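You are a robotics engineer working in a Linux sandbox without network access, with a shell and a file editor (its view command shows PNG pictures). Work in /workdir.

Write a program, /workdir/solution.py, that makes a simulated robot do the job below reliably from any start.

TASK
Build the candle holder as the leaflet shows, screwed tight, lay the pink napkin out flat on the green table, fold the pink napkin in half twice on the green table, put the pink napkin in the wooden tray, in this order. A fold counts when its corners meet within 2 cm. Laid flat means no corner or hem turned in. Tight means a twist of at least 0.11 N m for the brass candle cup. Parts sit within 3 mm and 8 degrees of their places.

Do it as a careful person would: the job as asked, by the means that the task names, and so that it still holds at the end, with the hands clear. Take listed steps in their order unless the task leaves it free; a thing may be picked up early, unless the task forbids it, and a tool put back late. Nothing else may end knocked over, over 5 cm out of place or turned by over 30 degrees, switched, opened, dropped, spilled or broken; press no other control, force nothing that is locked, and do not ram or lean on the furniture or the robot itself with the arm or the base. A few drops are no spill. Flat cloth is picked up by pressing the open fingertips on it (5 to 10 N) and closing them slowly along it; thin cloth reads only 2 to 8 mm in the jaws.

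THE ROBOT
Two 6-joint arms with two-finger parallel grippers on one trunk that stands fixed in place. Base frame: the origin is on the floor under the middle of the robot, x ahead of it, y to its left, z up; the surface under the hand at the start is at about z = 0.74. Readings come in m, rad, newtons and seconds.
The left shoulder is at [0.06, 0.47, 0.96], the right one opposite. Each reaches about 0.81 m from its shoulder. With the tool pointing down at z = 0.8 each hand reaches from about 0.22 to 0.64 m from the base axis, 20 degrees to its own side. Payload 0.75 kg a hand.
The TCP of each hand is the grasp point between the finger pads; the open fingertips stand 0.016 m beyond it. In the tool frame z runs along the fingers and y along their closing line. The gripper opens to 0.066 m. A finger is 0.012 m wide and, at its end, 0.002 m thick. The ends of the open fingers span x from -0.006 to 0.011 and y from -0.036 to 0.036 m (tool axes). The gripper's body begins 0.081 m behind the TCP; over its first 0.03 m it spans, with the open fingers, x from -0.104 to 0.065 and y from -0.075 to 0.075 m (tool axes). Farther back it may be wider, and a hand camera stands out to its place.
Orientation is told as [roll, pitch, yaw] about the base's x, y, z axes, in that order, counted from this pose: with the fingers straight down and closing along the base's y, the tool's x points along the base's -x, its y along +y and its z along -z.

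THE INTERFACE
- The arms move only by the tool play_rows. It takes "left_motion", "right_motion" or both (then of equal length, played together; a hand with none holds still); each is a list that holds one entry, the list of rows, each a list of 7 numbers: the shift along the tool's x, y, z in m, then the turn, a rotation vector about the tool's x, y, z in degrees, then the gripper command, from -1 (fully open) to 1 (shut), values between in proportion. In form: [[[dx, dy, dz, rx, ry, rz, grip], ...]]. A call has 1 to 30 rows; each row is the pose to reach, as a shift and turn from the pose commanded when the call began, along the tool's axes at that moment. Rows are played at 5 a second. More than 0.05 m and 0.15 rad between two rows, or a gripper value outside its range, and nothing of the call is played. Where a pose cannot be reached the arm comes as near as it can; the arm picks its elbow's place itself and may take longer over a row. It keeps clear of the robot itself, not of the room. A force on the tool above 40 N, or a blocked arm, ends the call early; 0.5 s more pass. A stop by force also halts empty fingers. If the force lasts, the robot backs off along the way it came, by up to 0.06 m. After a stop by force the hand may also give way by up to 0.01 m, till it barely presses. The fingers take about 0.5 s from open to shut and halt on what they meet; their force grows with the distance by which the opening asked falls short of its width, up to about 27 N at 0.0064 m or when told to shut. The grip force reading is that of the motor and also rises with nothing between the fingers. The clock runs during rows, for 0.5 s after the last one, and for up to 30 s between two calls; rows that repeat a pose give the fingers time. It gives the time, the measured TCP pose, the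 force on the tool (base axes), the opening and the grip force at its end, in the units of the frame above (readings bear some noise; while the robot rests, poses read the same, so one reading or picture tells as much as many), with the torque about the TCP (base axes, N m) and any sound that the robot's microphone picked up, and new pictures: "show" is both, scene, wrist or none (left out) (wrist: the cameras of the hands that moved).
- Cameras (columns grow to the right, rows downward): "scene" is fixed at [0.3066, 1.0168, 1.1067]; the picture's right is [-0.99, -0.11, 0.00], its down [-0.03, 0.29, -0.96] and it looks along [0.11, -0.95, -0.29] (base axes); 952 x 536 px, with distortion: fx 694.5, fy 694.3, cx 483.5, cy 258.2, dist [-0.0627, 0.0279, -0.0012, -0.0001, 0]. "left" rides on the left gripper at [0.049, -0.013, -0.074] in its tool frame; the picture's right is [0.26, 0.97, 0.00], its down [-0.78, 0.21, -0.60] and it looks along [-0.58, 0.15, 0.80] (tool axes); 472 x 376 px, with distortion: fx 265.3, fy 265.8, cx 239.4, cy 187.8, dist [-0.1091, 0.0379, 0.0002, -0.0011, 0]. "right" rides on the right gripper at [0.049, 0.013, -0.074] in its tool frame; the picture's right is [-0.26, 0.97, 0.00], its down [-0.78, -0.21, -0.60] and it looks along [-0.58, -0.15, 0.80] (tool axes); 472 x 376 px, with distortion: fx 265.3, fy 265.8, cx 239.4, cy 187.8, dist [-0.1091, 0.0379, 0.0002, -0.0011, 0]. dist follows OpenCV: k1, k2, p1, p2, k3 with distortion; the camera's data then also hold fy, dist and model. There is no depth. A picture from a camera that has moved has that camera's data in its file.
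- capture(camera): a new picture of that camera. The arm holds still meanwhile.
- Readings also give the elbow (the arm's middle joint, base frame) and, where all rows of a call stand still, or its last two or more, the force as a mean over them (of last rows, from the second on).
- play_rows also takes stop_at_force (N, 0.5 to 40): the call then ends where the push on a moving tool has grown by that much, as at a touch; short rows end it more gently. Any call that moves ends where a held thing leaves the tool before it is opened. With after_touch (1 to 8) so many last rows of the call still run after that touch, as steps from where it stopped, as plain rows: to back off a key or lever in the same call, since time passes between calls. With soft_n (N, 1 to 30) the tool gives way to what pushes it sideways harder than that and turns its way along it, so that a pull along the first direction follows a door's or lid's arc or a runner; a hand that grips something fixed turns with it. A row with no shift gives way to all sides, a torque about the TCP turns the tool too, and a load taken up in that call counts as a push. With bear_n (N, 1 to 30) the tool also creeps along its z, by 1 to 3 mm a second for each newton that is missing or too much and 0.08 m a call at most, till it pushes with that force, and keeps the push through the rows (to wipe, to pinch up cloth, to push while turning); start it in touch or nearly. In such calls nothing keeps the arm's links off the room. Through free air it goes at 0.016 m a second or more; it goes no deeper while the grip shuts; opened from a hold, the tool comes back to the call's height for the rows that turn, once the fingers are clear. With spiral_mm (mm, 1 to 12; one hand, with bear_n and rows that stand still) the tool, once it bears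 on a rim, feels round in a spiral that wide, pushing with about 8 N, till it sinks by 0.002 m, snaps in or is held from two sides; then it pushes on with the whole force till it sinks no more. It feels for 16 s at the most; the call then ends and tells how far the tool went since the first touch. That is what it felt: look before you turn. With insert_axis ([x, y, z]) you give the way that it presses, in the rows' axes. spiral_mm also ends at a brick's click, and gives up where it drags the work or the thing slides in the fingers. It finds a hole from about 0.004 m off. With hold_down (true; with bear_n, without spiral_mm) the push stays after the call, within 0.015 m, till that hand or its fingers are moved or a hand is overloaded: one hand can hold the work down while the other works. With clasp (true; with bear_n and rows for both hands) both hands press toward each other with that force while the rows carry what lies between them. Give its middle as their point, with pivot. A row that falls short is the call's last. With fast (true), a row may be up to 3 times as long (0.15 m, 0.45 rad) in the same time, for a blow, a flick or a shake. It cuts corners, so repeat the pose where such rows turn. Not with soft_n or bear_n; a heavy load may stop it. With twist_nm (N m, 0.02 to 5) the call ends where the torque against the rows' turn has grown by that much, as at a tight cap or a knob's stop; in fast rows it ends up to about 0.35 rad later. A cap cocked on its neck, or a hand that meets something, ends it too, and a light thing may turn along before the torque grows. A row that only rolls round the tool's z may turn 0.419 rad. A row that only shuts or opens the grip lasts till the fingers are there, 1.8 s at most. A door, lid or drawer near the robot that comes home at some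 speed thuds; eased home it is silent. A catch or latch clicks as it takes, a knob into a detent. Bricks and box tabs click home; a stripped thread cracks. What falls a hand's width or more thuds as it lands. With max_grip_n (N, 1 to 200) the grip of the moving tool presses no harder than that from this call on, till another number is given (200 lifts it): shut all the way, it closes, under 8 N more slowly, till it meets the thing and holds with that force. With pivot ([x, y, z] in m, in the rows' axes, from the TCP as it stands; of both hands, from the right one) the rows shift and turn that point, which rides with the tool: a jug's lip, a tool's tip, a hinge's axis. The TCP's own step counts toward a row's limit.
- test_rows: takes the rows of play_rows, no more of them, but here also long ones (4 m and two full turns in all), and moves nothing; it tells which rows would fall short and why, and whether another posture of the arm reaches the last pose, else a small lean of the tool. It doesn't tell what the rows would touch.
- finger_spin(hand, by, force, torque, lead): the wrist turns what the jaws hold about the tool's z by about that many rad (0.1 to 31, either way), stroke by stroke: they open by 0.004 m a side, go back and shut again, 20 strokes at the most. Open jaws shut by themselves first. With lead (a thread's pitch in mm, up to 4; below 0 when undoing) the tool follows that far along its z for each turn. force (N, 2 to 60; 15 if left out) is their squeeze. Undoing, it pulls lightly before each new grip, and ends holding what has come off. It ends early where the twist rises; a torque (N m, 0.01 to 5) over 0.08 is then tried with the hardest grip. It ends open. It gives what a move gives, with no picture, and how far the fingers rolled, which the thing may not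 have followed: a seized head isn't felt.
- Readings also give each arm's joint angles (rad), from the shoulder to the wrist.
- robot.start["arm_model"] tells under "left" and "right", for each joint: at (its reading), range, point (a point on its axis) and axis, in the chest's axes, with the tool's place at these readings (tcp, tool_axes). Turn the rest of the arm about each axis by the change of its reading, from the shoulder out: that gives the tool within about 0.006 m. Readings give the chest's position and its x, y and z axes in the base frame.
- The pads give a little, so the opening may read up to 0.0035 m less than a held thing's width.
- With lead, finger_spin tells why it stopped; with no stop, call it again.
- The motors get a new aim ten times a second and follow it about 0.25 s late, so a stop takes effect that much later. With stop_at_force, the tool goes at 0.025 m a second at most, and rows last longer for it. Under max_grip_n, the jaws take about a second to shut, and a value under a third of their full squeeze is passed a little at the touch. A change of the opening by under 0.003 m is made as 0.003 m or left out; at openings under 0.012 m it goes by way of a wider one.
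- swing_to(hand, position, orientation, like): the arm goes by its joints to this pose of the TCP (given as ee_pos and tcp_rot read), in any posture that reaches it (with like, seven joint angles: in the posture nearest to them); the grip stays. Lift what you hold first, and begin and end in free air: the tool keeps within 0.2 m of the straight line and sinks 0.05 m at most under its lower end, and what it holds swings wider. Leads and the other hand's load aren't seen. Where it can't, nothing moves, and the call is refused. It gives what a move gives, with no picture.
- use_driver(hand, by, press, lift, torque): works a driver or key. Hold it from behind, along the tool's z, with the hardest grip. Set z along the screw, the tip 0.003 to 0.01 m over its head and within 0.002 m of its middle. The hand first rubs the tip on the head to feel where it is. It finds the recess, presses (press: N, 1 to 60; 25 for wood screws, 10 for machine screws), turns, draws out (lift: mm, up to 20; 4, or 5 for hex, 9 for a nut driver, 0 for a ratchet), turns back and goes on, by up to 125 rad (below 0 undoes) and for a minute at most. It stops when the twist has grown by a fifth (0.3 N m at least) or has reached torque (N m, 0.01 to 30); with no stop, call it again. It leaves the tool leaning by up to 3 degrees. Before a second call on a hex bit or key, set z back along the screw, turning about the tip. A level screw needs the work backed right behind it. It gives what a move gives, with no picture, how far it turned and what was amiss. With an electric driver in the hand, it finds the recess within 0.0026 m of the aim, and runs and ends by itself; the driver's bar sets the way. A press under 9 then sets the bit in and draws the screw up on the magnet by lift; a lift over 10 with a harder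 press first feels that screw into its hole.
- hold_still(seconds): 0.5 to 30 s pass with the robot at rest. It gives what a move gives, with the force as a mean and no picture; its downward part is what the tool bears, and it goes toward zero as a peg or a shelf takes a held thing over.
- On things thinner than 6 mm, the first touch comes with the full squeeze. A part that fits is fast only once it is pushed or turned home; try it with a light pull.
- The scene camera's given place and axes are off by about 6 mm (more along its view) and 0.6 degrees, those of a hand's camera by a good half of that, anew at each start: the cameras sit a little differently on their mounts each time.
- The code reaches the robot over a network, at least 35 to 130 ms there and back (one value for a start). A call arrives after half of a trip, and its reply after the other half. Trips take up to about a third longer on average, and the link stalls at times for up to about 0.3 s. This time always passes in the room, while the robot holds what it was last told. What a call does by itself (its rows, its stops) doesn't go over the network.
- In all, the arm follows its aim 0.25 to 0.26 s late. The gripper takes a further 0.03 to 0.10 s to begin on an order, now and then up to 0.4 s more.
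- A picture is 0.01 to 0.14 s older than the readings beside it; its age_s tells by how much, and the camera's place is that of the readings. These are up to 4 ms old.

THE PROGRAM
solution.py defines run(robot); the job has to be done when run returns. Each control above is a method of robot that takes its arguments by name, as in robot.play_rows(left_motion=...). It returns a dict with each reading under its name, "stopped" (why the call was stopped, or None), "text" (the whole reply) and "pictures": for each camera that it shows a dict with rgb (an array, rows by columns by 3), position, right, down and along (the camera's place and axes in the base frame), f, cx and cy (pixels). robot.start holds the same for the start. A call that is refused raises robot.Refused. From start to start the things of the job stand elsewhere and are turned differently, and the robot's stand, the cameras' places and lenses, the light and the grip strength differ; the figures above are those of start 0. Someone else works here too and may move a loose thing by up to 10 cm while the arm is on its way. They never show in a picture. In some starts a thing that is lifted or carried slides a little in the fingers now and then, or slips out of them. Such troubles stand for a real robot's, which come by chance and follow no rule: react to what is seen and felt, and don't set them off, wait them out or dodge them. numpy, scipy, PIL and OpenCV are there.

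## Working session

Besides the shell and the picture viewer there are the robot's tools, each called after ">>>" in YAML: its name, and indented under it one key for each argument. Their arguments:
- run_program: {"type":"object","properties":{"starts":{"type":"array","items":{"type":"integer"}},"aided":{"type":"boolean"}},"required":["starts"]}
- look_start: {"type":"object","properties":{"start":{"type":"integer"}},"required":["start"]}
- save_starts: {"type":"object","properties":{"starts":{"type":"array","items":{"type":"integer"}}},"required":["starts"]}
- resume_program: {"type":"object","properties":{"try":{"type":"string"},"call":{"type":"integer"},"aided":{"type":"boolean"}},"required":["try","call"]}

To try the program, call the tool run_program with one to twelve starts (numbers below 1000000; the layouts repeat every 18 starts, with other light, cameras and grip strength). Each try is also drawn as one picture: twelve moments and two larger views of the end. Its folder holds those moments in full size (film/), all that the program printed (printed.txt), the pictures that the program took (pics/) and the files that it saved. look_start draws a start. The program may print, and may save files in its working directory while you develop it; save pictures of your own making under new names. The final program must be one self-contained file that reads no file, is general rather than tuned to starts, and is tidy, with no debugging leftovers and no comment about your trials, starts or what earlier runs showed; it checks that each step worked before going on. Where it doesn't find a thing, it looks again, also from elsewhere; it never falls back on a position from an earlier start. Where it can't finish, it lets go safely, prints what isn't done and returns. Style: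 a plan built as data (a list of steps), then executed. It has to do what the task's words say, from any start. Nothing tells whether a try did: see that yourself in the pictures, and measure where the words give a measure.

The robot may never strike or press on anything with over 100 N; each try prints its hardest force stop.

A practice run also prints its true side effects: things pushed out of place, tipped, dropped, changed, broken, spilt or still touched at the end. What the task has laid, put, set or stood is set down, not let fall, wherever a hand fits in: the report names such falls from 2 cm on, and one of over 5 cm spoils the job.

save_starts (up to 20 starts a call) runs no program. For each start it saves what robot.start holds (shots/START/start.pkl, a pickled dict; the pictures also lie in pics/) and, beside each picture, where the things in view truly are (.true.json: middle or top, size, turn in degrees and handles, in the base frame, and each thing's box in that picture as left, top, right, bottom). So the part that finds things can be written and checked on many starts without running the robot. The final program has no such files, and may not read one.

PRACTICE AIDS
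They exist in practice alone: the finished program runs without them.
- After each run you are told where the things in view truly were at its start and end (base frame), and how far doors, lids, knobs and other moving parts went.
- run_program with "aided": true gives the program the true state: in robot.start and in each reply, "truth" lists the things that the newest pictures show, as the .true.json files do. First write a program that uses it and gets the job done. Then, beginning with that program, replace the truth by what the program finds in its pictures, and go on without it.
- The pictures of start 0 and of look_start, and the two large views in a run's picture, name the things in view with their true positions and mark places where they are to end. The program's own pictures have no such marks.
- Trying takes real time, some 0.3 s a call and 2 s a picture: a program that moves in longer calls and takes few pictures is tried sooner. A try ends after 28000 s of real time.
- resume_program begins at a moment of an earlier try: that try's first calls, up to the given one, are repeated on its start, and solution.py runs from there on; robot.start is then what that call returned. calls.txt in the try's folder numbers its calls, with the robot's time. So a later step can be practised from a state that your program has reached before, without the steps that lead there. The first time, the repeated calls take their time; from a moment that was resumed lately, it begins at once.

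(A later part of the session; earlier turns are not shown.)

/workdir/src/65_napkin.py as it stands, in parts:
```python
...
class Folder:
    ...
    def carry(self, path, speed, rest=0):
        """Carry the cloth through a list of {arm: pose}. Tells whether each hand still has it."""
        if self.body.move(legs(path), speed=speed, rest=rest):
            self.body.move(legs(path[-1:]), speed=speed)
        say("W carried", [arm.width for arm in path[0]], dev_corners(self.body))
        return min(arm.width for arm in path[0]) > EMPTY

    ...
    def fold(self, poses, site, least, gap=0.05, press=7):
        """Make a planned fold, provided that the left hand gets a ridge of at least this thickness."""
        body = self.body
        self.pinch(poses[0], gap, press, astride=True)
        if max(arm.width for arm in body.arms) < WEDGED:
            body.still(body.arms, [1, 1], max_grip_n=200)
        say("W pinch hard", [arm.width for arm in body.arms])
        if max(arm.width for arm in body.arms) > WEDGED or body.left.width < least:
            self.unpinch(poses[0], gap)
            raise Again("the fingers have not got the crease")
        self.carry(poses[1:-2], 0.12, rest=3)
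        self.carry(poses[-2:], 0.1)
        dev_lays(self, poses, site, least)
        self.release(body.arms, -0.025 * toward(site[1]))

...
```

>>> run_program:
  starts: [4,22,40,58,0,29,1,10,15,33,51,69]
  aided: true

```text
start 4: the program ran to its end; ended at 384 s after 200 calls; force stops 0; side effects: none; picture: runs/047_start4/film.png
truly, at the start (base frame, m): birch foot middle [0.448, 0.24, 0.769], turned 80.0 degrees; teal leaf collar middle [0.333, 0.472, 0.746], turned 74.0 degrees; red berry ring middle [0.464, 0.46, 0.746], turned 24.0 degrees; brass drip dish middle [0.306, 0.241, 0.745], turned 159.0 degrees; short red candle middle [0.473, 0.379, 0.777], turned -174.0 degrees; brass candle cup middle [0.539, 0.205, 0.755], turned -31.0 degrees; pink napkin middle [0.377, 0.057, 0.755], its own corners [[0.406, 0.096, 0.741], [0.459, 0.038, 0.744], [0.405, -0.079, 0.741], [0.29, 0.142, 0.741]], 33% lying open; green table top [0.555, 0.05, 0.74], turned -90.0 degrees; wooden tray top [0.514, -0.271, 0.745], turned -104.0 degrees; wooden tray middle [0.514, -0.271, 0.754], turned -104.0 degrees; candle holder leaflet middle [0.766, 0.241, 0.873], turned -82.0 degrees
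truly, at the end (base frame, m): birch foot middle [0.451, 0.354, 0.769], turned 76.0 degrees; teal leaf collar middle [0.333, 0.472, 0.746], turned 74.0 degrees; red berry ring middle [0.464, 0.46, 0.746], turned 24.0 degrees; brass drip dish middle [0.311, 0.333, 0.745], turned 151.0 degrees; short red candle middle [0.479, 0.404, 0.777], turned 164.0 degrees; brass candle cup middle [0.543, 0.32, 0.755], turned -25.0 degrees; pink napkin middle [0.498, 0.052, 0.748], its own corners [[0.563, 0.202, 0.747], [0.589, -0.112, 0.742], [0.478, 0.03, 0.741], [0.567, 0.211, 0.741]], 46% lying open; green table top [0.555, 0.05, 0.74], turned -90.0 degrees; wooden tray top [0.514, -0.271, 0.745], turned -104.0 degrees; wooden tray middle [0.514, -0.271, 0.754], turned -104.0 degrees
truly, parts that move: brown mailer left inner wall turns from 90 (shut) to 0 (open) degrees: -0 at the start, -0 to -0 on the way, -0 at the end
fold the napkin in half again: the fingers have not got the crease
fold the napkin in half again: the fingers have not got the crease
fold the napkin in half again: the fingers have not got the crease
fold the napkin in half again: the fingers have not got the crease
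fold the napkin in half again: the fingers have not got the crease
fold the napkin in half again: the napkin does not lie folded in half
left: ['late'] rt 1245

start 22: the program ran to its end; ended at 372 s after 175 calls; force stops 0; side effects: none; picture: runs/047_start22/film.png
truly, at the start (base frame, m): birch foot middle [0.448, 0.241, 0.769], turned 80.0 degrees; teal leaf collar middle [0.333, 0.473, 0.746], turned 74.0 degrees; red berry ring middle [0.464, 0.46, 0.746], turned 24.0 degrees; brass drip dish middle [0.306, 0.242, 0.745], turned 159.0 degrees; short red candle middle [0.473, 0.379, 0.777], turned -174.0 degrees; brass candle cup middle [0.539, 0.205, 0.755], turned -31.0 degrees; pink napkin middle [0.377, 0.057, 0.755], its own corners [[0.406, 0.096, 0.741], [0.459, 0.039, 0.744], [0.405, -0.079, 0.741], [0.29, 0.142, 0.741]], 33% lying open; green table top [0.555, 0.05, 0.74], turned -90.0 degrees; wooden tray top [0.515, -0.271, 0.745], turned -104.0 degrees; wooden tray middle [0.515, -0.271, 0.754], turned -104.0 degrees
truly, at the end (base frame, m): birch foot middle [0.453, 0.353, 0.769], turned 76.0 degrees; teal leaf collar middle [0.333, 0.473, 0.746], turned 74.0 degrees; red berry ring middle [0.464, 0.46, 0.746], turned 24.0 degrees; brass drip dish middle [0.311, 0.333, 0.745], turned 153.0 degrees; short red candle middle [0.479, 0.403, 0.777], turned 166.0 degrees; brass candle cup middle [0.542, 0.32, 0.755], turned -38.0 degrees; pink napkin middle [0.396, 0.062, 0.743], its own corners [[0.445, 0.211, 0.751], [0.496, -0.072, 0.745], [0.496, -0.081, 0.745], [0.422, 0.238, 0.741]], 47% lying open; green table top [0.555, 0.05, 0.74], turned -90.0 degrees; wooden tray top [0.515, -0.271, 0.745], turned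 -104.0 degrees; wooden tray middle [0.515, -0.271, 0.754], turned -104.0 degrees
truly, parts that move: brown mailer left inner wall turns from 90 (shut) to 0 (open) degrees: -0 at the start, -0 to -0 on the way, -0 at the end; brown mailer left wall top turns from 90 (shut) to 0 (open) degrees: -0 at the start, -0 to -0 on the way, -0 at the end; brown mailer left outer wall turns from 90 (shut) to 0 (open) degrees: -0 at the start, -0 to -0 on the way, -0 at the end; brown mailer left back ear turns from 90 (shut) to 0 (open) degrees: 0 at the start, 0 to 0 on the way, 0 at the end; brown mailer left front ear turns from 90 (shut) to 0 (open) degrees: -0 at the start, -0 to -0 on the way, -0 at the end
fold the napkin in half again: the fingers have not got the crease
fold the napkin in half again: the fingers have not got the crease
fold the napkin in half again: the fingers have not got the crease
fold the napkin in half again: the fingers have not got the crease
fold the napkin in half again: the fingers have not got the crease
fold the napkin in half again: the fingers have not got the crease
left: ['late'] rt 1159

start 40: the program ran to its end; ended at 256 s after 140 calls; force stops 0; side effects: none; picture: runs/047_start40/film.png
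truly, at the start (base frame, m): birch foot middle [0.448, 0.24, 0.769], turned 80.0 degrees; teal leaf collar middle [0.333, 0.472, 0.746], turned 74.0 degrees; red berry ring middle [0.464, 0.46, 0.746], turned 24.0 degrees; brass drip dish middle [0.306, 0.241, 0.745], turned 159.0 degrees; short red candle middle [0.473, 0.379, 0.777], turned -174.0 degrees; brass candle cup middle [0.539, 0.205, 0.755], turned -31.0 degrees; pink napkin middle [0.377, 0.057, 0.755], its own corners [[0.406, 0.096, 0.741], [0.459, 0.038, 0.744], [0.405, -0.079, 0.741], [0.29, 0.142, 0.741]], 33% lying open; green table top [0.555, 0.05, 0.74], turned -90.0 degrees; wooden tray top [0.514, -0.271, 0.745], turned -104.0 degrees; wooden tray middle [0.514, -0.271, 0.754], turned -104.0 degrees
truly, at the end (base frame, m): birch foot middle [0.451, 0.353, 0.769], turned 79.0 degrees; teal leaf collar middle [0.333, 0.472, 0.746], turned 74.0 degrees; red berry ring middle [0.464, 0.46, 0.746], turned 24.0 degrees; brass drip dish middle [0.31, 0.335, 0.745], turned 155.0 degrees; short red candle middle [0.478, 0.404, 0.777], turned 171.0 degrees; brass candle cup middle [0.544, 0.32, 0.755], turned -34.0 degrees; pink napkin middle [0.517, -0.278, 0.75], its own corners [[0.463, -0.185, 0.746], [0.464, -0.185, 0.75], [0.464, -0.186, 0.749], [0.467, -0.18, 0.748]], 24% lying open; green table top [0.555, 0.05, 0.74], turned -90.0 degrees; wooden tray top [0.514, -0.271, 0.745], turned -104.0 degrees; wooden tray middle [0.514, -0.271, 0.754], turned -104.0 degrees; twine roll middle [0.385, -0.55, 0.759], turned -90.0 degrees
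truly, parts that move: brown mailer left inner wall turns from 90 (shut) to 0 (open) degrees: -0 at the start, -0 to -0 on the way, -0 at the end; brown mailer left lid wing turns from 90 (shut) to 0 (open) degrees: 0 at the start, 0 to 0 on the way, 0 at the end; brown mailer left back ear turns from 90 (shut) to 0 (open) degrees: 0 at the start, 0 to 0 on the way, 0 at the end; brown mailer left outer wall turns from 90 (shut) to 0 (open) degrees: -0 at the start, -0 to -0 on the way, -0 at the end
put the napkin in the tray: the fingers have not got the napkin
left: [] rt 963

start 58: the program ran to its end; ended at 370 s after 172 calls; force stops 0; side effects: none; picture: runs/047_start58/film.png
truly, at the start (base frame, m): birch foot middle [0.448, 0.24, 0.769], turned 80.0 degrees; teal leaf collar middle [0.333, 0.472, 0.746], turned 74.0 degrees; red berry ring middle [0.464, 0.46, 0.746], turned 24.0 degrees; brass drip dish middle [0.306, 0.241, 0.745], turned 159.0 degrees; short red candle middle [0.473, 0.379, 0.777], turned -174.0 degrees; brass candle cup middle [0.539, 0.205, 0.755], turned -31.0 degrees; pink napkin middle [0.377, 0.057, 0.755], its own corners [[0.406, 0.096, 0.741], [0.459, 0.038, 0.744], [0.405, -0.079, 0.741], [0.29, 0.142, 0.741]], 33% lying open; green table top [0.555, 0.05, 0.74], turned -90.0 degrees; wooden tray top [0.514, -0.271, 0.745], turned -104.0 degrees; candle holder leaflet middle [0.766, 0.241, 0.873], turned -82.0 degrees
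truly, at the end (base frame, m): birch foot middle [0.451, 0.354, 0.769], turned 74.0 degrees; teal leaf collar middle [0.333, 0.472, 0.746], turned 74.0 degrees; red berry ring middle [0.464, 0.46, 0.746], turned 24.0 degrees; brass drip dish middle [0.309, 0.332, 0.745], turned 151.0 degrees; short red candle middle [0.479, 0.404, 0.777], turned 157.0 degrees; brass candle cup middle [0.542, 0.319, 0.755], turned -28.0 degrees; pink napkin middle [0.326, 0.053, 0.743], its own corners [[0.396, 0.213, 0.748], [0.403, -0.105, 0.741], [0.368, -0.098, 0.741], [0.387, 0.22, 0.741]], 49% lying open; green table top [0.555, 0.05, 0.74], turned -90.0 degrees; wooden tray top [0.514, -0.271, 0.745], turned -104.0 degrees; wooden tray middle [0.514, -0.271, 0.754], turned -104.0 degrees
fold the napkin in half again: the fingers have not got the crease
fold the napkin in half again: the fingers have not got the crease
fold the napkin in half again: the fingers have not got the crease
fold the napkin in half again: the fingers have not got the crease
fold the napkin in half again: the fingers have not got the crease
fold the napkin in half again: the napkin does not lie folded in half
left: ['late'] rt 1235

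start 0: the program ran to its end; ended at 363 s after 204 calls; force stops 0; side effects: none; picture: runs/047_start0/film.png
truly, at the start (base frame, m): birch foot middle [0.34, 0.11, 0.769], turned 27.0 degrees; teal leaf collar middle [0.314, 0.32, 0.746], turned -104.0 degrees; red berry ring middle [0.574, 0.222, 0.746], turned -105.0 degrees; brass drip dish middle [0.546, 0.342, 0.745], turned 35.0 degrees; short red candle middle [0.521, 0.132, 0.777], turned -77.0 degrees; brass candle cup middle [0.457, 0.314, 0.755], turned -61.0 degrees; pink napkin middle [0.392, -0.111, 0.756], its own corners [[0.423, -0.071, 0.741], [0.474, -0.135, 0.748], [0.366, -0.219, 0.741], [0.285, -0.035, 0.742]], 33% lying open; green table top [0.555, -0.05, 0.74], turned -90.0 degrees; wooden tray top [0.403, -0.402, 0.745], turned -85.0 degrees; wooden tray middle [0.403, -0.402, 0.754], turned -85.0 degrees
truly, at the end (base frame, m): birch foot middle [0.343, 0.363, 0.769], turned 20.0 degrees; teal leaf collar middle [0.283, 0.434, 0.746], turned -72.0 degrees; red berry ring middle [0.579, 0.354, 0.746], turned -114.0 degrees; brass drip dish middle [0.527, 0.376, 0.745], turned 70.0 degrees; short red candle middle [0.562, 0.318, 0.75], turned 51.0 degrees; brass candle cup middle [0.457, 0.314, 0.755], turned -61.0 degrees; pink napkin middle [0.349, -0.05, 0.746], its own corners [[0.263, 0.128, 0.755], [0.532, 0.027, 0.741], [0.399, -0.134, 0.748], [0.29, -0.167, 0.75]], 60% lying open; green table top [0.555, -0.05, 0.74], turned -90.0 degrees; wooden tray top [0.403, -0.402, 0.745], turned -85.0 degrees; wooden tray middle [0.403, -0.402, 0.754], turned -85.0 degrees
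truly, parts that move: brown mailer left inner wall turns from 90 (shut) to 0 (open) degrees: -0 at the start, -0 to -0 on the way, -0 at the end
fold the napkin in half again: the fingers have not got the crease
fold the napkin in half again: the napkin does not lie folded in half
left: ['late'] rt 1236

start 29: the program ran to its end; ended at 245 s after 135 calls; force stops 0; side effects: none; picture: runs/047_start29/film.png
truly, at the start (base frame, m): birch foot middle [0.439, 0.361, 0.769], turned 174.0 degrees; teal leaf collar middle [0.303, 0.368, 0.746], turned 88.0 degrees; red berry ring middle [0.379, 0.206, 0.746], turned 72.0 degrees; brass drip dish middle [0.559, 0.246, 0.745], turned 171.0 degrees; short red candle middle [0.303, 0.463, 0.777], turned 33.0 degrees; brass candle cup middle [0.573, 0.148, 0.755], turned 120.0 degrees; pink napkin middle [0.395, 0.024, 0.756], its own corners [[0.436, 0.031, 0.741], [0.473, -0.026, 0.748], [0.392, -0.087, 0.741], [0.309, 0.135, 0.741]], 31% lying open; green table top [0.555, 0.0, 0.74], turned -90.0 degrees; wooden tray top [0.422, -0.355, 0.745], turned -86.0 degrees; wooden tray middle [0.422, -0.355, 0.754], turned -86.0 degrees
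truly, at the end (base frame, m): birch foot middle [0.451, 0.373, 0.769], turned 169.0 degrees; teal leaf collar middle [0.303, 0.368, 0.746], turned 88.0 degrees; red berry ring middle [0.381, 0.341, 0.746], turned 79.0 degrees; brass drip dish middle [0.556, 0.337, 0.745], turned 174.0 degrees; short red candle middle [0.303, 0.463, 0.777], turned 33.0 degrees; brass candle cup middle [0.627, 0.319, 0.753], turned -179.0 degrees; pink napkin middle [0.448, -0.342, 0.749], its own corners [[0.379, -0.253, 0.746], [0.388, -0.264, 0.75], [0.392, -0.252, 0.756], [0.38, -0.253, 0.747]], 26% lying open; green table top [0.555, 0.0, 0.74], turned -90.0 degrees; wooden tray top [0.422, -0.355, 0.745], turned -86.0 degrees; wooden tray middle [0.422, -0.355, 0.754], turned -86.0 degrees; twine roll middle [0.385, -0.6, 0.759], turned -90.0 degrees
truly, parts that move: light switch rocker turns from -7 (shut) to 7 (open) degrees: 7 at the start, 7 to 7 on the way, 7 at the end; brown mailer left inner wall turns from 90 (shut) to 0 (open) degrees: -0 at the start, -0 to -0 on the way, -0 at the end; brown mailer left outer wall turns from 90 (shut) to 0 (open) degrees: -0 at the start, -0 to -0 on the way, -0 at the end; brown mailer left wall top turns from 90 (shut) to 0 (open) degrees: -0 at the start, -0 to -0 on the way, -0 at the end; brown mailer left back ear turns from 90 (shut) to 0 (open) degrees: 0 at the start, 0 to 0 on the way, 0 at the end; brown mailer left lid wing turns from 90 (shut) to 0 (open) degrees: 0 at the start, 0 to 0 on the way, 0 at the end; brown mailer left front ear turns from 90 (shut) to 0 (open) degrees: -0 at the start, -0 to -0 on the way, -0 at the end
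left: [] rt 916

start 1: the program ran to its end; ended at 257 s after 145 calls; force stops 0; side effects: none; picture: runs/047_start1/film.png
truly, at the start (base frame, m): birch foot middle [0.542, 0.143, 0.769], turned 163.0 degrees; teal leaf collar middle [0.351, 0.387, 0.746], turned -91.0 degrees; red berry ring middle [0.491, 0.278, 0.746], turned 121.0 degrees; brass drip dish middle [0.634, 0.396, 0.745], turned -95.0 degrees; short red candle middle [0.413, 0.245, 0.777], turned -22.0 degrees; brass candle cup middle [0.474, 0.417, 0.755], turned -81.0 degrees; pink napkin middle [0.471, -0.018, 0.754], its own corners [[0.505, 0.012, 0.741], [0.566, -0.045, 0.741], [0.505, -0.158, 0.741], [0.351, 0.044, 0.741]], 36% lying open; green table top [0.605, 0.0, 0.74], turned -90.0 degrees; wooden tray top [0.477, -0.329, 0.745], turned -88.0 degrees; wooden tray middle [0.477, -0.329, 0.754], turned -88.0 degrees
truly, at the end (base frame, m): birch foot middle [0.534, 0.361, 0.769], turned 174.0 degrees; teal leaf collar middle [0.351, 0.387, 0.746], turned -91.0 degrees; red berry ring middle [0.458, 0.363, 0.746], turned -164.0 degrees; brass drip dish middle [0.634, 0.396, 0.745], turned -95.0 degrees; short red candle middle [0.403, 0.322, 0.777], turned 12.0 degrees; brass candle cup middle [0.474, 0.417, 0.755], turned -81.0 degrees; pink napkin middle [0.499, -0.305, 0.75], its own corners [[0.426, -0.219, 0.768], [0.439, -0.245, 0.749], [0.45, -0.226, 0.753], [0.424, -0.22, 0.774]], 27% lying open; green table top [0.605, 0.0, 0.74], turned -90.0 degrees; wooden tray top [0.477, -0.329, 0.745], turned -88.0 degrees; wooden tray middle [0.477, -0.329, 0.754], turned -88.0 degrees; twine roll middle [0.435, -0.6, 0.759], turned -90.0 degrees
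truly, parts that move: brown mailer left inner wall turns from 90 (shut) to 0 (open) degrees: -0 at the start, -0 to -0 on the way, -0 at the end; brown mailer left front ear turns from 90 (shut) to 0 (open) degrees: -0 at the start, -0 to -0 on the way, -0 at the end; brown mailer left outer wall turns from 90 (shut) to 0 (open) degrees: -0 at the start, -0 to -0 on the way, -0 at the end; brown mailer left wall top turns from 90 (shut) to 0 (open) degrees: -0 at the start, -0 to -0 on the way, -0 at the end; brown mailer left back ear turns from 90 (shut) to 0 (open) degrees: 0 at the start, 0 to 0 on the way, 0 at the end; brown mailer left lid wing turns from 90 (shut) to 0 (open) degrees: 0 at the start, 0 to 0 on the way, 0 at the end
left: [] rt 931

start 10: the program ran to its end; ended at 424 s after 218 calls; force stops 0; side effects: none; picture: runs/047_start10/film.png
truly, at the start (base frame, m): birch foot middle [0.574, 0.315, 0.769], turned -164.0 degrees; teal leaf collar middle [0.431, 0.376, 0.746], turned 162.0 degrees; red berry ring middle [0.436, 0.103, 0.746], turned -8.0 degrees; brass drip dish middle [0.527, 0.15, 0.745], turned 38.0 degrees; short red candle middle [0.574, 0.402, 0.777], turned 102.0 degrees; brass candle cup middle [0.698, 0.291, 0.755], turned -62.0 degrees; pink napkin middle [0.468, -0.088, 0.756], its own corners [[0.503, -0.055, 0.741], [0.55, -0.125, 0.741], [0.458, -0.247, 0.741], [0.368, -0.022, 0.741]], 35% lying open; green table top [0.655, -0.05, 0.74], turned -90.0 degrees; wooden tray top [0.567, -0.385, 0.745], turned -102.0 degrees; wooden tray middle [0.567, -0.385, 0.754], turned -102.0 degrees
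truly, at the end (base frame, m): birch foot middle [0.589, 0.378, 0.77], turned -170.0 degrees; teal leaf collar middle [0.43, 0.416, 0.746], turned 174.0 degrees; red berry ring middle [0.436, 0.341, 0.746], turned -6.0 degrees; brass drip dish middle [0.525, 0.342, 0.745], turned 54.0 degrees; short red candle middle [0.583, 0.435, 0.777], turned 133.0 degrees; brass candle cup middle [0.694, 0.33, 0.755], turned -28.0 degrees; pink napkin middle [0.506, -0.003, 0.741], its own corners [[0.661, -0.163, 0.745], [0.337, -0.154, 0.747], [0.354, 0.166, 0.745], [0.672, 0.147, 0.745]], 98% lying open; green table top [0.655, -0.05, 0.74], turned -90.0 degrees; wooden tray top [0.567, -0.385, 0.745], turned -102.0 degrees; wooden tray middle [0.567, -0.385, 0.754], turned -102.0 degrees
truly, parts that move: light switch rocker turns from -7 (shut) to 7 (open) degrees: 7 at the start, 7 to 7 on the way, 7 at the end
lay the napkin out flat: the fingers have not got the napkin
lay the napkin out flat: the fingers have not got the napkin
lay the napkin out flat: the fingers have not got the napkin
lay the napkin out flat: the fingers have not got the napkin
left: ['late'] rt 1157

start 15: the program ran to its end; ended at 403 s after 201 calls; force stops 0; side effects: none; picture: runs/047_start15/film.png
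truly, at the start (base frame, m): birch foot middle [0.543, 0.26, 0.769], turned -11.0 degrees; teal leaf collar middle [0.507, 0.468, 0.746], turned -109.0 degrees; red berry ring middle [0.634, 0.433, 0.746], turned 33.0 degrees; brass drip dish middle [0.431, 0.215, 0.745], turned -141.0 degrees; short red candle middle [0.424, 0.308, 0.777], turned 31.0 degrees; brass candle cup middle [0.656, 0.228, 0.755], turned 114.0 degrees; pink napkin middle [0.522, 0.051, 0.76], its own corners [[0.564, 0.078, 0.74], [0.61, 0.03, 0.758], [0.578, 0.013, 0.758], [0.402, 0.091, 0.741]], 27% lying open; green table top [0.605, 0.05, 0.74], turned -90.0 degrees; wooden tray top [0.515, -0.295, 0.745], turned -88.0 degrees
truly, at the end (base frame, m): birch foot middle [0.549, 0.403, 0.769], turned -11.0 degrees; teal leaf collar middle [0.501, 0.484, 0.746], turned -95.0 degrees; red berry ring middle [0.634, 0.433, 0.746], turned 33.0 degrees; brass drip dish middle [0.522, 0.336, 0.745], turned -124.0 degrees; short red candle middle [0.424, 0.308, 0.777], turned 31.0 degrees; brass candle cup middle [0.654, 0.323, 0.755], turned 122.0 degrees; pink napkin middle [0.455, 0.044, 0.742], its own corners [[0.299, 0.154, 0.745], [0.598, 0.184, 0.751], [0.605, -0.127, 0.742], [0.303, -0.095, 0.749]], 86% lying open; green table top [0.605, 0.05, 0.74], turned -90.0 degrees; wooden tray top [0.515, -0.295, 0.745], turned -88.0 degrees; wooden tray middle [0.515, -0.295, 0.754], turned -88.0 degrees
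truly, parts that move: brown mailer left inner wall turns from 90 (shut) to 0 (open) degrees: -0 at the start, -0 to -0 on the way, -0 at the end; brown mailer left front ear turns from 90 (shut) to 0 (open) degrees: -0 at the start, -0 to -0 on the way, -0 at the end; brown mailer left outer wall turns from 90 (shut) to 0 (open) degrees: -0 at the start, -0 to -0 on the way, -0 at the end
lay the napkin out flat: the fingers have not got the napkin
lay the napkin out flat: the fingers have not got the napkin
lay the napkin out flat: the fingers have not got the napkin
left: ['late'] rt 1166

start 33: the program ran to its end; ended at 201 s after 114 calls; force stops 0; side effects: napkin on the floor; picture: runs/047_start33/film.png
truly, at the start (base frame, m): birch foot middle [0.543, 0.26, 0.769], turned -11.0 degrees; teal leaf collar middle [0.507, 0.468, 0.746], turned -109.0 degrees; red berry ring middle [0.635, 0.433, 0.746], turned 33.0 degrees; brass drip dish middle [0.431, 0.215, 0.745], turned -141.0 degrees; short red candle middle [0.425, 0.307, 0.777], turned 31.0 degrees; brass candle cup middle [0.656, 0.228, 0.755], turned 114.0 degrees; pink napkin middle [0.522, 0.051, 0.76], its own corners [[0.564, 0.078, 0.74], [0.61, 0.03, 0.758], [0.578, 0.013, 0.758], [0.402, 0.091, 0.741]], 27% lying open; green table top [0.605, 0.05, 0.74], turned -90.0 degrees; wooden tray top [0.515, -0.295, 0.745], turned -88.0 degrees; wooden tray middle [0.515, -0.295, 0.754], turned -88.0 degrees
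truly, at the end (base frame, m): birch foot middle [0.541, 0.36, 0.769], turned -5.0 degrees; teal leaf collar middle [0.507, 0.468, 0.746], turned -109.0 degrees; red berry ring middle [0.635, 0.433, 0.746], turned 33.0 degrees; brass drip dish middle [0.427, 0.341, 0.745], turned -127.0 degrees; short red candle middle [0.42, 0.378, 0.777], turned 52.0 degrees; brass candle cup middle [0.654, 0.33, 0.755], turned 120.0 degrees; pink napkin middle [0.229, 0.007, 0.039], its own corners [[0.276, -0.171, 0.001], [0.234, -0.098, 0.026], [0.139, 0.15, 0.047], [0.281, 0.06, 0.004]], 41% lying open; green table top [0.605, 0.05, 0.74], turned -90.0 degrees; wooden tray top [0.515, -0.295, 0.745], turned -88.0 degrees; wooden tray middle [0.515, -0.295, 0.754], turned -88.0 degrees; candle holder leaflet middle [0.814, 0.246, 0.873], turned -95.0 degrees
truly, parts that move: brown mailer left inner wall turns from 90 (shut) to 0 (open) degrees: -0 at the start, -0 to -0 on the way, -0 at the end; brown mailer left front ear turns from 90 (shut) to 0 (open) degrees: -0 at the start, -0 to -0 on the way, -0 at the end; brown mailer left outer wall turns from 90 (shut) to 0 (open) degrees: -0 at the start, -0 to -0 on the way, -0 at the end; brown mailer left back ear turns from 90 (shut) to 0 (open) degrees: 0 at the start, 0 to 0 on the way, 0 at the end; light switch rocker turns from -7 (shut) to 7 (open) degrees: 7 at the start, 7 to 7 on the way, 7 at the end
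lay the napkin out flat: the fingers have not got the napkin
lay the napkin out flat: the napkin is not to be seen
left: ['lay the napkin out flat'] rt 605

start 51: the program ran to its end; ended at 348 s after 197 calls; force stops 0; side effects: none; picture: runs/047_start51/film.png
truly, at the start (base frame, m): birch foot middle [0.543, 0.26, 0.769], turned -11.0 degrees; teal leaf collar middle [0.507, 0.468, 0.746], turned -109.0 degrees; red berry ring middle [0.634, 0.433, 0.746], turned 33.0 degrees; brass drip dish middle [0.431, 0.215, 0.745], turned -141.0 degrees; short red candle middle [0.424, 0.308, 0.777], turned 31.0 degrees; brass candle cup middle [0.656, 0.228, 0.755], turned 114.0 degrees; pink napkin middle [0.522, 0.051, 0.76], its own corners [[0.564, 0.078, 0.74], [0.61, 0.03, 0.758], [0.578, 0.013, 0.758], [0.402, 0.091, 0.741]], 27% lying open; green table top [0.605, 0.05, 0.74], turned -90.0 degrees; wooden tray top [0.515, -0.295, 0.745], turned -88.0 degrees
truly, at the end (base frame, m): birch foot middle [0.536, 0.36, 0.769], turned -4.0 degrees; teal leaf collar middle [0.507, 0.468, 0.746], turned -109.0 degrees; red berry ring middle [0.634, 0.433, 0.746], turned 33.0 degrees; brass drip dish middle [0.424, 0.34, 0.745], turned -126.0 degrees; short red candle middle [0.42, 0.376, 0.777], turned 57.0 degrees; brass candle cup middle [0.653, 0.322, 0.753], turned 179.0 degrees; pink napkin middle [0.449, -0.008, 0.744], its own corners [[0.29, 0.143, 0.748], [0.608, 0.138, 0.743], [0.588, -0.086, 0.741], [0.344, -0.077, 0.741]], 81% lying open; green table top [0.605, 0.05, 0.74], turned -90.0 degrees; wooden tray top [0.515, -0.295, 0.745], turned -88.0 degrees; wooden tray middle [0.515, -0.295, 0.754], turned -88.0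 degrees; twine roll middle [0.435, -0.55, 0.759], turned -90.0 degrees
truly, parts that move: brown mailer left inner wall turns from 90 (shut) to 0 (open) degrees: -0 at the start, -0 to -0 on the way, -0 at the end; brown mailer left wall top turns from 90 (shut) to 0 (open) degrees: -0 at the start, -0 to -0 on the way, -0 at the end; brown mailer left front ear turns from 90 (shut) to 0 (open) degrees: -0 at the start, -0 to -0 on the way, -0 at the end; brown mailer left outer wall turns from 90 (shut) to 0 (open) degrees: -0 at the start, -0 to -0 on the way, -0 at the end
lay the napkin out flat: the fingers have not got the napkin
left: ['late'] rt 1158

start 69: the program ran to its end; ended at 366 s after 196 calls; force stops 2, the hardest at 49 N; side effects: none; picture: runs/047_start69/film.png
truly, at the start (base frame, m): birch foot middle [0.543, 0.26, 0.769], turned -11.0 degrees; teal leaf collar middle [0.507, 0.468, 0.746], turned -109.0 degrees; red berry ring middle [0.635, 0.433, 0.746], turned 33.0 degrees; brass drip dish middle [0.431, 0.215, 0.745], turned -141.0 degrees; short red candle middle [0.425, 0.307, 0.777], turned 31.0 degrees; brass candle cup middle [0.656, 0.228, 0.755], turned 114.0 degrees; pink napkin middle [0.522, 0.051, 0.76], its own corners [[0.564, 0.078, 0.74], [0.61, 0.03, 0.758], [0.578, 0.013, 0.758], [0.402, 0.091, 0.741]], 27% lying open; green table top [0.605, 0.05, 0.74], turned -90.0 degrees; wooden tray top [0.515, -0.295, 0.745], turned -88.0 degrees
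truly, at the end (base frame, m): birch foot middle [0.536, 0.358, 0.769], turned -5.0 degrees; teal leaf collar middle [0.507, 0.468, 0.746], turned -109.0 degrees; red berry ring middle [0.635, 0.433, 0.746], turned 33.0 degrees; brass drip dish middle [0.424, 0.338, 0.745], turned -126.0 degrees; short red candle middle [0.42, 0.374, 0.777], turned 62.0 degrees; brass candle cup middle [0.657, 0.338, 0.753], turned -179.0 degrees; pink napkin middle [0.395, 0.075, 0.743], its own corners [[0.46, 0.24, 0.751], [0.482, -0.073, 0.752], [0.48, -0.077, 0.745], [0.459, 0.236, 0.741]], 50% lying open; green table top [0.605, 0.05, 0.74], turned -90.0 degrees; wooden tray top [0.529, -0.283, 0.745], turned -92.0 degrees; wooden tray middle [0.529, -0.283, 0.754], turned -92.0 degrees
truly, parts that move: brown mailer left inner wall turns from 90 (shut) to 0 (open) degrees: -0 at the start, -0 to -0 on the way, -0 at the end; brown mailer left front ear turns from 90 (shut) to 0 (open) degrees: -0 at the start, -0 to -0 on the way, -0 at the end; brown mailer left outer wall turns from 90 (shut) to 0 (open) degrees: -0 at the start, -0 to -0 on the way, -0 at the end; brown mailer left wall top turns from 90 (shut) to 0 (open) degrees: -0 at the start, -0 to -0 on the way, -0 at the end; light switch rocker turns from -7 (shut) to 7 (open) degrees: 7 at the start, 7 to 7 on the way, 7 at the end
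lay the napkin out flat: the fingers have not got the napkin
lay the napkin out flat: the fingers have not got the napkin
fold the napkin in half again: the fingers have not got the crease
left: ['late'] rt 1225
```

```bash
cd /workdir; for s in 4 22 40 58 0 29 1 69; do echo "== $s"; awk '/STEP fold the napkin in half/{f=1} f' runs/047_start$s/dev.txt | grep -E '^W (pinch|carried|B |C |D )|^LOOK' | cut -c1-200 | sed 's/array//g; s/LOOK.*True/L/; s/W pinch hard/ hard/; s/W carried/  c/; s/0\.00//g' | head -30 | awk '/^W pinch/{printf "%s",$0; next} {print}' ; done
```

```text
== 4
W pinch [12, 10] [0.0136, 0.0134] [22, 22] hard [18, 2]
  c [18, 2] [[507, 252, 12], [565, -63, 11], [555, -67, 6], [492, 245, 6]]
  c [18, 2] [[452, 242, 10], [511, -71, 2], [511, -72, 1], [447, 241, 1]]
L 0.5 0.756 [[451, 241, 10], [511, -71, 2], [511, -72, 1], [447, 240, 1]]
W pinch [6, 15] [0.0132, 0.0146] [22, 28] hard [2, 22]
L 0.5 0.756 [[448, 231, 10], [496, -83, 2], [497, -83, 1], [447, 228, 1]]
W pinch [11, 9] [0.0127, 0.0127] [22, 38] hard [22, 38]
L 0.5 0.758 [[457, 227, 10], [490, -83, 2], [492, -85, 1], [449, 231, 1]]
W pinch [11, 17] [0.037, 0.0358] [0.0129, 21] hard [0.0129, 21]
L 0.5 0.755 [[459, 223, 11], [490, -84, 1], [490, -89, 1], [457, 225, 1]]
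W pinch [11, 10] [0.0146, 0.0134] [22, 34] hard [17, 34]
L 0.5 0.758 [[452, 220, 11], [488, -87, 1], [482, -99, 1], [459, 209, 1]]
W pinch [12, 10] [0.0129, 0.0132] [22, 27] hard [18, 27]
L 0.46 0.765 [[442, 209, 11], [480, -85, 1], [473, -99, 1], [453, 195, 1]]
L 0.46 0.765 [[442, 209, 11], [480, -85, 1], [473, -99, 1], [453, 195, 1]]
W pinch [15, 16] [0.0154, 0.0141] [36, 39]  c [35, 21] [[646, 204, 207], [622, -94, 197], [609, -65, 119], [636, 213, 191]]
  c [35, 21] [[414, 214, 14], [372, -83, 1], [344, -70, 1], [398, 205, 1]]
  c [35, 27] [[403, 213, 20], [365, -84, 1], [336, -68, 1], [390, 202, 1]]
L 0.4 0.768 [[401, 193, 12], [341, -109, 1], [310, -91, 1], [415, 197, 1]]
W pinch [10, 11] [0.0146, 0.0144] [29, 2]  c [28, 2] [[210, 173, 299], [222, -60, 282], [256, 40, 64], [217, 180, 285]]
  c [28, 2] [[534, 166, 20], [555, -61, 16], [450, 54, 1], [541, 174, 7]]
  c [28, 2] [[541, 152, 3], [564, -48, 5], [451, 53, 1], [549, 167, 1]]
== 22
W pinch [11, 9] [0.0143, 0.0137] [22, 22] hard [22, 2]
  c [22, 2] [[510, 254, 13], [567, -59, 10], [555, -69, 6], [500, 248, 6]]
  c [22, 2] [[453, 241, 12], [510, -70, 5], [509, -79, 5], [452, 244, 1]]
L 0.5 0.755 [[453, 242, 12], [508, -70, 4], [506, -78, 5], [452, 245, 1]]
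W pinch [11, 13] [0.0132, 0.0137] [22, 22] hard [17, 17]
L 0.5 0.753 [[442, 234, 13], [510, -71, 4], [511, -79, 5], [441, 242, 1]]
W pinch [8, 9] [0.0143, 0.0137] [22, 22] hard [17, 17]
L 0.5 0.757 [[448, 230, 13], [508, -67, 5], [510, -73, 5], [438, 247, 1]]
W pinch [9, 10] [0.0137, 0.0134] [22, 25] hard [17, 25]
L 0.49 0.757 [[451, 219, 12], [499, -72, 5], [500, -79, 5], [434, 242, 1]]
W pinch [10, 10] [0.0143, 0.0134] [22, 17] hard [2, 17]
L 0.49 0.757 [[449, 217, 11], [510, -62, 4], [512, -68, 4], [422, 247, 1]]
W pinch [5, 11] [0.0137, 0.0132] [2, 22] hard [17, 17]
L 0.49 0.757 [[445, 215, 11], [511, -60, 4], [512, -71, 4], [418, 243, 1]]
W pinch [10, 9] [0.0134, 0.0137] [22, 22] hard [17, 22]
L 0.47 0.762 [[445, 211, 11], [496, -72, 5], [496, -81, 5], [422, 238, 1]]
== 40
W pinch [8, 11] [0.0147, 0.0129] [23, 23] hard [18, 18]
  c [16, 18] [[511, 257, 12], [568, -56, 8], [550, -65, 3], [496, 251, 4]]
  c [16, 18] [[457, 242, 10], [511, -71, 3], [511, -74, 2], [455, 241, 1]]
L 0.5 0.755 [[455, 240, 10], [511, -73, 3], [512, -75, 2], [454, 240, 1]]
W pinch [15, 18] [0.0131, 0.0129] [37, 3] hard [3, 23]
  c [3, 23] [[565, -44, 14], [591, -77, 23], [593, -73, 22], [570, -51, 13]]
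  c [28, 23] [[541, -9, 1], [550, -14, 4], [551, -12, 4], [541, -17, 1]]
W B push back
  c [28, 23] [[542, -11, 1], [551, -16, 5], [552, -13, 4], [542, -19, 2]]
W C no drag
  c [28, 23] [[559, -41, 27], [585, -71, 37], [583, -66, 37], [568, -60, 27]]
  c [28, 23] [[538, -10, 1], [552, -13, 4], [553, -10, 3], [540, -19, 1]]
W D again
  c [28, 23] [[572, -61, 29], [595, -85, 40], [593, -77, 39], [578, -73, 28]]
  c [28, 23] [[542, -11, 1], [551, -14, 5], [551, -10, 4], [544, -20, 1]]
L 0.26 0.774 [[544, -11, 1], [553, -14, 5], [553, -10, 4], [545, -20, 1]]
W pinch [17] [0.0129] [0.0]L 0.26 0.759 [[538, -10, 1], [544, -15, 5], [545, -11, 5], [538, -19, 1]]
W pinch [17] [0.0147] [0.012]  c [28] [[499, 68, 1], [498, 68, 5], [499, 69, 4], [503, 62, 3]]
  c [28] [[438, 92, 1], [438, 91, 5], [438, 92, 4], [445, 91, 3]]
  c [28] [[463, -184, 6], [465, -185, 9], [465, -186, 9], [467, -180, 8]]
L 0.24 0.777 [[463, -185, 6], [464, -185, 10], [464, -186, 9], [467, -180, 8]]
== 58
W pinch [12, 10] [0.0126, 0.0145] [22, 23] hard [22, 19]
  c [22, 19] [[509, 255, 10], [567, -58, 6], [557, -65, 4], [493, 247, 3]]
  c [22, 19] [[460, 244, 11], [520, -69, 3], [518, -72, 1], [460, 242, 1]]
L 0.5 0.755 [[458, 242, 10], [520, -70, 3], [518, -73, 1], [458, 241, 1]]
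W pinch [20, 20] [0.0145, 0.0152] [25, 23] hard [18, 16]
L 0.5 0.751 [[452, 231, 11], [522, -70, 3], [523, -77, 1], [455, 234, 1]]
W pinch [9, 18] [0.0191, 0.02] [22, 23] hard [22, 18]
L 0.49 0.758 [[447, 227, 11], [521, -66, 3], [521, -74, 1], [447, 234, 1]]
W pinch [21, 11] [0.0153, 0.0142] [26, 21] hard [21, 16]
L 0.47 0.763 [[460, 213, 12], [531, -52, 2], [529, -71, 1], [451, 226, 1]]
W pinch [7, 14] [0.0139, 0.0147] [0.0138, 36] hard [0.0138, 36]
L 0.48 0.759 [[445, 221, 10], [521, -58, 2], [520, -75, 1], [440, 229, 1]]
W pinch [14, 19] [0.0143, 0.013] [22, 27] hard [22, 2]
L 0.46 0.769 [[468, 200, 10], [508, -57, 3], [507, -68, 1], [458, 216, 1]]
L 0.46 0.769 [[468, 200, 10], [508, -57, 3], [507, -68, 1], [458, 216, 1]]
W pinch [11, 10] [0.0138, 0.0145] [35, 39]  c [34, 37] [[634, 216, 211], [639, -85, 171], [615, -80, 170], [617, 209, 211]]
  c [35, 33] [[413, 221, 4], [409, -92, 1], [380, -87, 1], [381, 205, 1]]
  c [35, 34] [[409, 223, 1], [405, -92, 1], [373, -83, 1], [378, 207, 1]]
L 0.49 0.756 [[396, 213, 8], [403, -105, 1], [368, -98, 1], [387, 220, 1]]
== 0
W pinch [3, 7] [0.0141, 0.0141] [23, 19] hard [15, 19]
  c [19, 19] [[496, 262, 3], [570, -51, 4], [569, -50, 6], [487, 253, 1]]
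  c [19, 19] [[457, 256, 6], [518, -60, 5], [513, -63, 4], [456, 249, 1]]
L 0.51 0.752 [[455, 255, 6], [517, -61, 5], [513, -63, 4], [454, 248, 1]]
W pinch [13, 11] [0.0125, 0.0137] [3, 23] hard [23, 15]
L 0.48 0.758 [[457, 239, 8], [516, -52, 5], [514, -52, 3], [457, 237, 1]]
L 0.48 0.758 [[457, 239, 8], [516, -52, 5], [514, -52, 3], [457, 237, 1]]
W pinch [14, 19] [0.0129, 0.0144] [61, 42]  c [34, 3] [[650, 160, 187], [656, -151, 184], [654, -150, 187], [645, 147, 174]]
  c [34, 3] [[417, 157, 7], [437, -155, 4], [423, -155, 4], [413, 160, 1]]
  c [38, 3] [[419, 162, 7], [426, -153, 3], [415, -154, 4], [414, 160, 1]]
L 0.5 0.748 [[411, 180, 8], [421, -144, 6], [417, -141, 4], [416, 176, 1]]
W pinch [8, 13] [0.0137, 0.0129] [23, 42]  c [23, 0.0] [[218, 102, 282], [252, 83, 25], [268, 6, 8], [180, 206, 18]]
  c [23, 0.0] [[547, 112, 4], [325, 117, 1], [265, 4, 5], [244, 143, 28]]
  c [23, 0.0] [[552, 112, 1], [330, 117, 1], [263, 3, 5], [250, 143, 27]]
L 0.3 0.77 [[573, 173, 1], [357, 113, 1], [259, 3, 6], [276, 130, 27]]
W pinch [10, 12] [0.0133, 0.0122] [23, 23]  c [23, 23] [[184, 135, 304], [229, 4, 89], [231, -111, 314], [159, -62, 211]]
  c [23, 23] [[519, 128, 22], [394, 13, 1], [562, -98, 32], [438, -74, 35]]
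  c [23, 23] [[530, 113, 18], [396, 15, 1], [575, -83, 0], [446, -76, 29]]
L 0.31 0.786 [[535, 180, 5], [412, 11, 1], [592, -165, 1], [493, -88, 25]]
W pinch [13, 10] [0.0133, 0.0152] [27, 23]  c [27, 23] [[622, 116, 304], [631, 99, 20], [617, -96, 70], [635, -112, 281]]
  c [27, 23] [[308, 109, 38], [543, 85, 1], [428, -94, 6], [321, -123, 20]]
  c [27, 23] [[306, 94, 19], [542, 80, 1], [421, -93, 12], [316, -112, 13]]
L 0.6 0.771 [[263, 128, 15], [532, 27, 1], [399, -134, 8], [290, -167, 10]]
== 29
W pinch [13, 13] [0.0135, 0.0135] [21, 24] hard [21, 21]
  c [21, 21] [[502, 253, 7], [564, -62, 5], [549, -63, 3], [491, 244, 5]]
  c [21, 21] [[455, 245, 2], [513, -69, 9], [509, -72, 9], [455, 239, 1]]
L 0.51 0.751 [[454, 246, 2], [508, -69, 8], [505, -71, 9], [455, 240, 1]]
W pinch [13, 18] [0.0126, 0.0138] [33, 45] hard [33, 27]
  c [3, 27] [[569, -11, 5], [589, -30, 12], [581, -29, 5], [574, -17, 6]]
  c [33, 27] [[554, 18, 1], [558, 10, 9], [558, 8, 9], [553, 14, 3]]
W B push back
  c [33, 27] [[554, 18, 1], [559, 10, 9], [558, 7, 9], [554, 13, 3]]
W C no drag
  c [33, 27] [[571, 4, 30], [587, -15, 36], [580, -13, 31], [572, 1, 32]]
  c [33, 27] [[552, 16, 1], [557, 9, 6], [557, 8, 5], [554, 13, 2]]
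W D again
  c [33, 27] [[587, -16, 27], [600, -32, 32], [594, -31, 25], [589, -19, 27]]
  c [33, 27] [[552, 20, 1], [556, 14, 7], [556, 12, 6], [554, 18, 2]]
L 0.27 0.763 [[553, 23, 1], [556, 18, 7], [557, 15, 6], [555, 21, 2]]
W pinch [13] [0.0123] [27]  c [21] [[507, 66, 1], [494, 56, 5], [507, 51, 8], [509, 65, 2]]
  c [21] [[416, 62, 1], [413, 47, 6], [426, 50, 8], [418, 62, 2]]
  c [21] [[379, -253, 6], [389, -263, 11], [393, -251, 15], [380, -253, 7]]
L 0.26 0.775 [[379, -253, 6], [388, -264, 10], [392, -252, 16], [380, -253, 7]]
== 1
W pinch [17, 19] [0.0141, 0.0144] [24, 24] hard [24, 24]
  c [24, 24] [[508, 232, 6], [537, -88, 2], [536, -94, 1], [497, 225, 1]]
  c [24, 24] [[462, 226, 12], [494, -91, 2], [490, -100, 1], [464, 225, 1]]
L 0.51 0.754 [[460, 225, 11], [494, -93, 2], [491, -101, 1], [462, 224, 1]]
W pinch [17, 11] [0.0156, 0.0153] [33, 39] hard [27, 3]
  c [27, 3] [[561, -7, 1], [600, -15, 24], [584, -19, 1], [577, -17, 1]]
  c [27, 3] [[543, 27, 1], [554, 43, 2], [556, 21, 3], [547, 21, 2]]
W B push back
  c [27, 3] [[543, 28, 1], [554, 44, 2], [556, 21, 3], [547, 21, 2]]
W C no drag
  c [27, 27] [[557, -2, 13], [594, -10, 40], [576, -12, 15], [570, -9, 15]]
  c [27, 27] [[537, 17, 1], [555, 42, 3], [554, 19, 4], [549, 21, 2]]
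W D again
  c [27, 27] [[568, -6, 18], [607, -14, 46], [592, -20, 19], [585, -10, 19]]
  c [27, 27] [[542, 23, 1], [553, 44, 3], [554, 17, 4], [551, 23, 3]]
L 0.28 0.769 [[540, 25, 1], [550, 46, 3], [552, 19, 3], [549, 25, 3]]
W pinch [17] [0.0138] [3]  c [27] [[504, 66, 1], [482, 68, 3], [494, 47, 4], [510, 70, 5]]
  c [27] [[431, 78, 1], [414, 62, 3], [437, 52, 4], [433, 84, 5]]
  c [27] [[428, -218, 32], [440, -244, 10], [453, -226, 17], [426, -218, 37]]
L 0.27 0.774 [[426, -219, 28], [439, -245, 9], [450, -226, 13], [424, -220, 34]]
== 69
W pinch [20, 8] [0.0143, 0.0133] [23, 23] hard [23, 19]
  c [22, 19] [[521, 247, 7], [562, -65, 18], [518, -77, 8], [502, 241, 5]]
  c [22, 19] [[464, 245, 10], [485, -67, 28], [472, -76, 20], [461, 240, 1]]
L 0.5 0.768 [[462, 244, 9], [486, -67, 28], [473, -76, 20], [460, 239, 1]]
W pinch [16, 18] [0.0292, 0.0303] [22, 28] hard [22, 22]
L 0.5 0.753 [[460, 240, 11], [482, -73, 12], [480, -77, 5], [459, 236, 1]]
```

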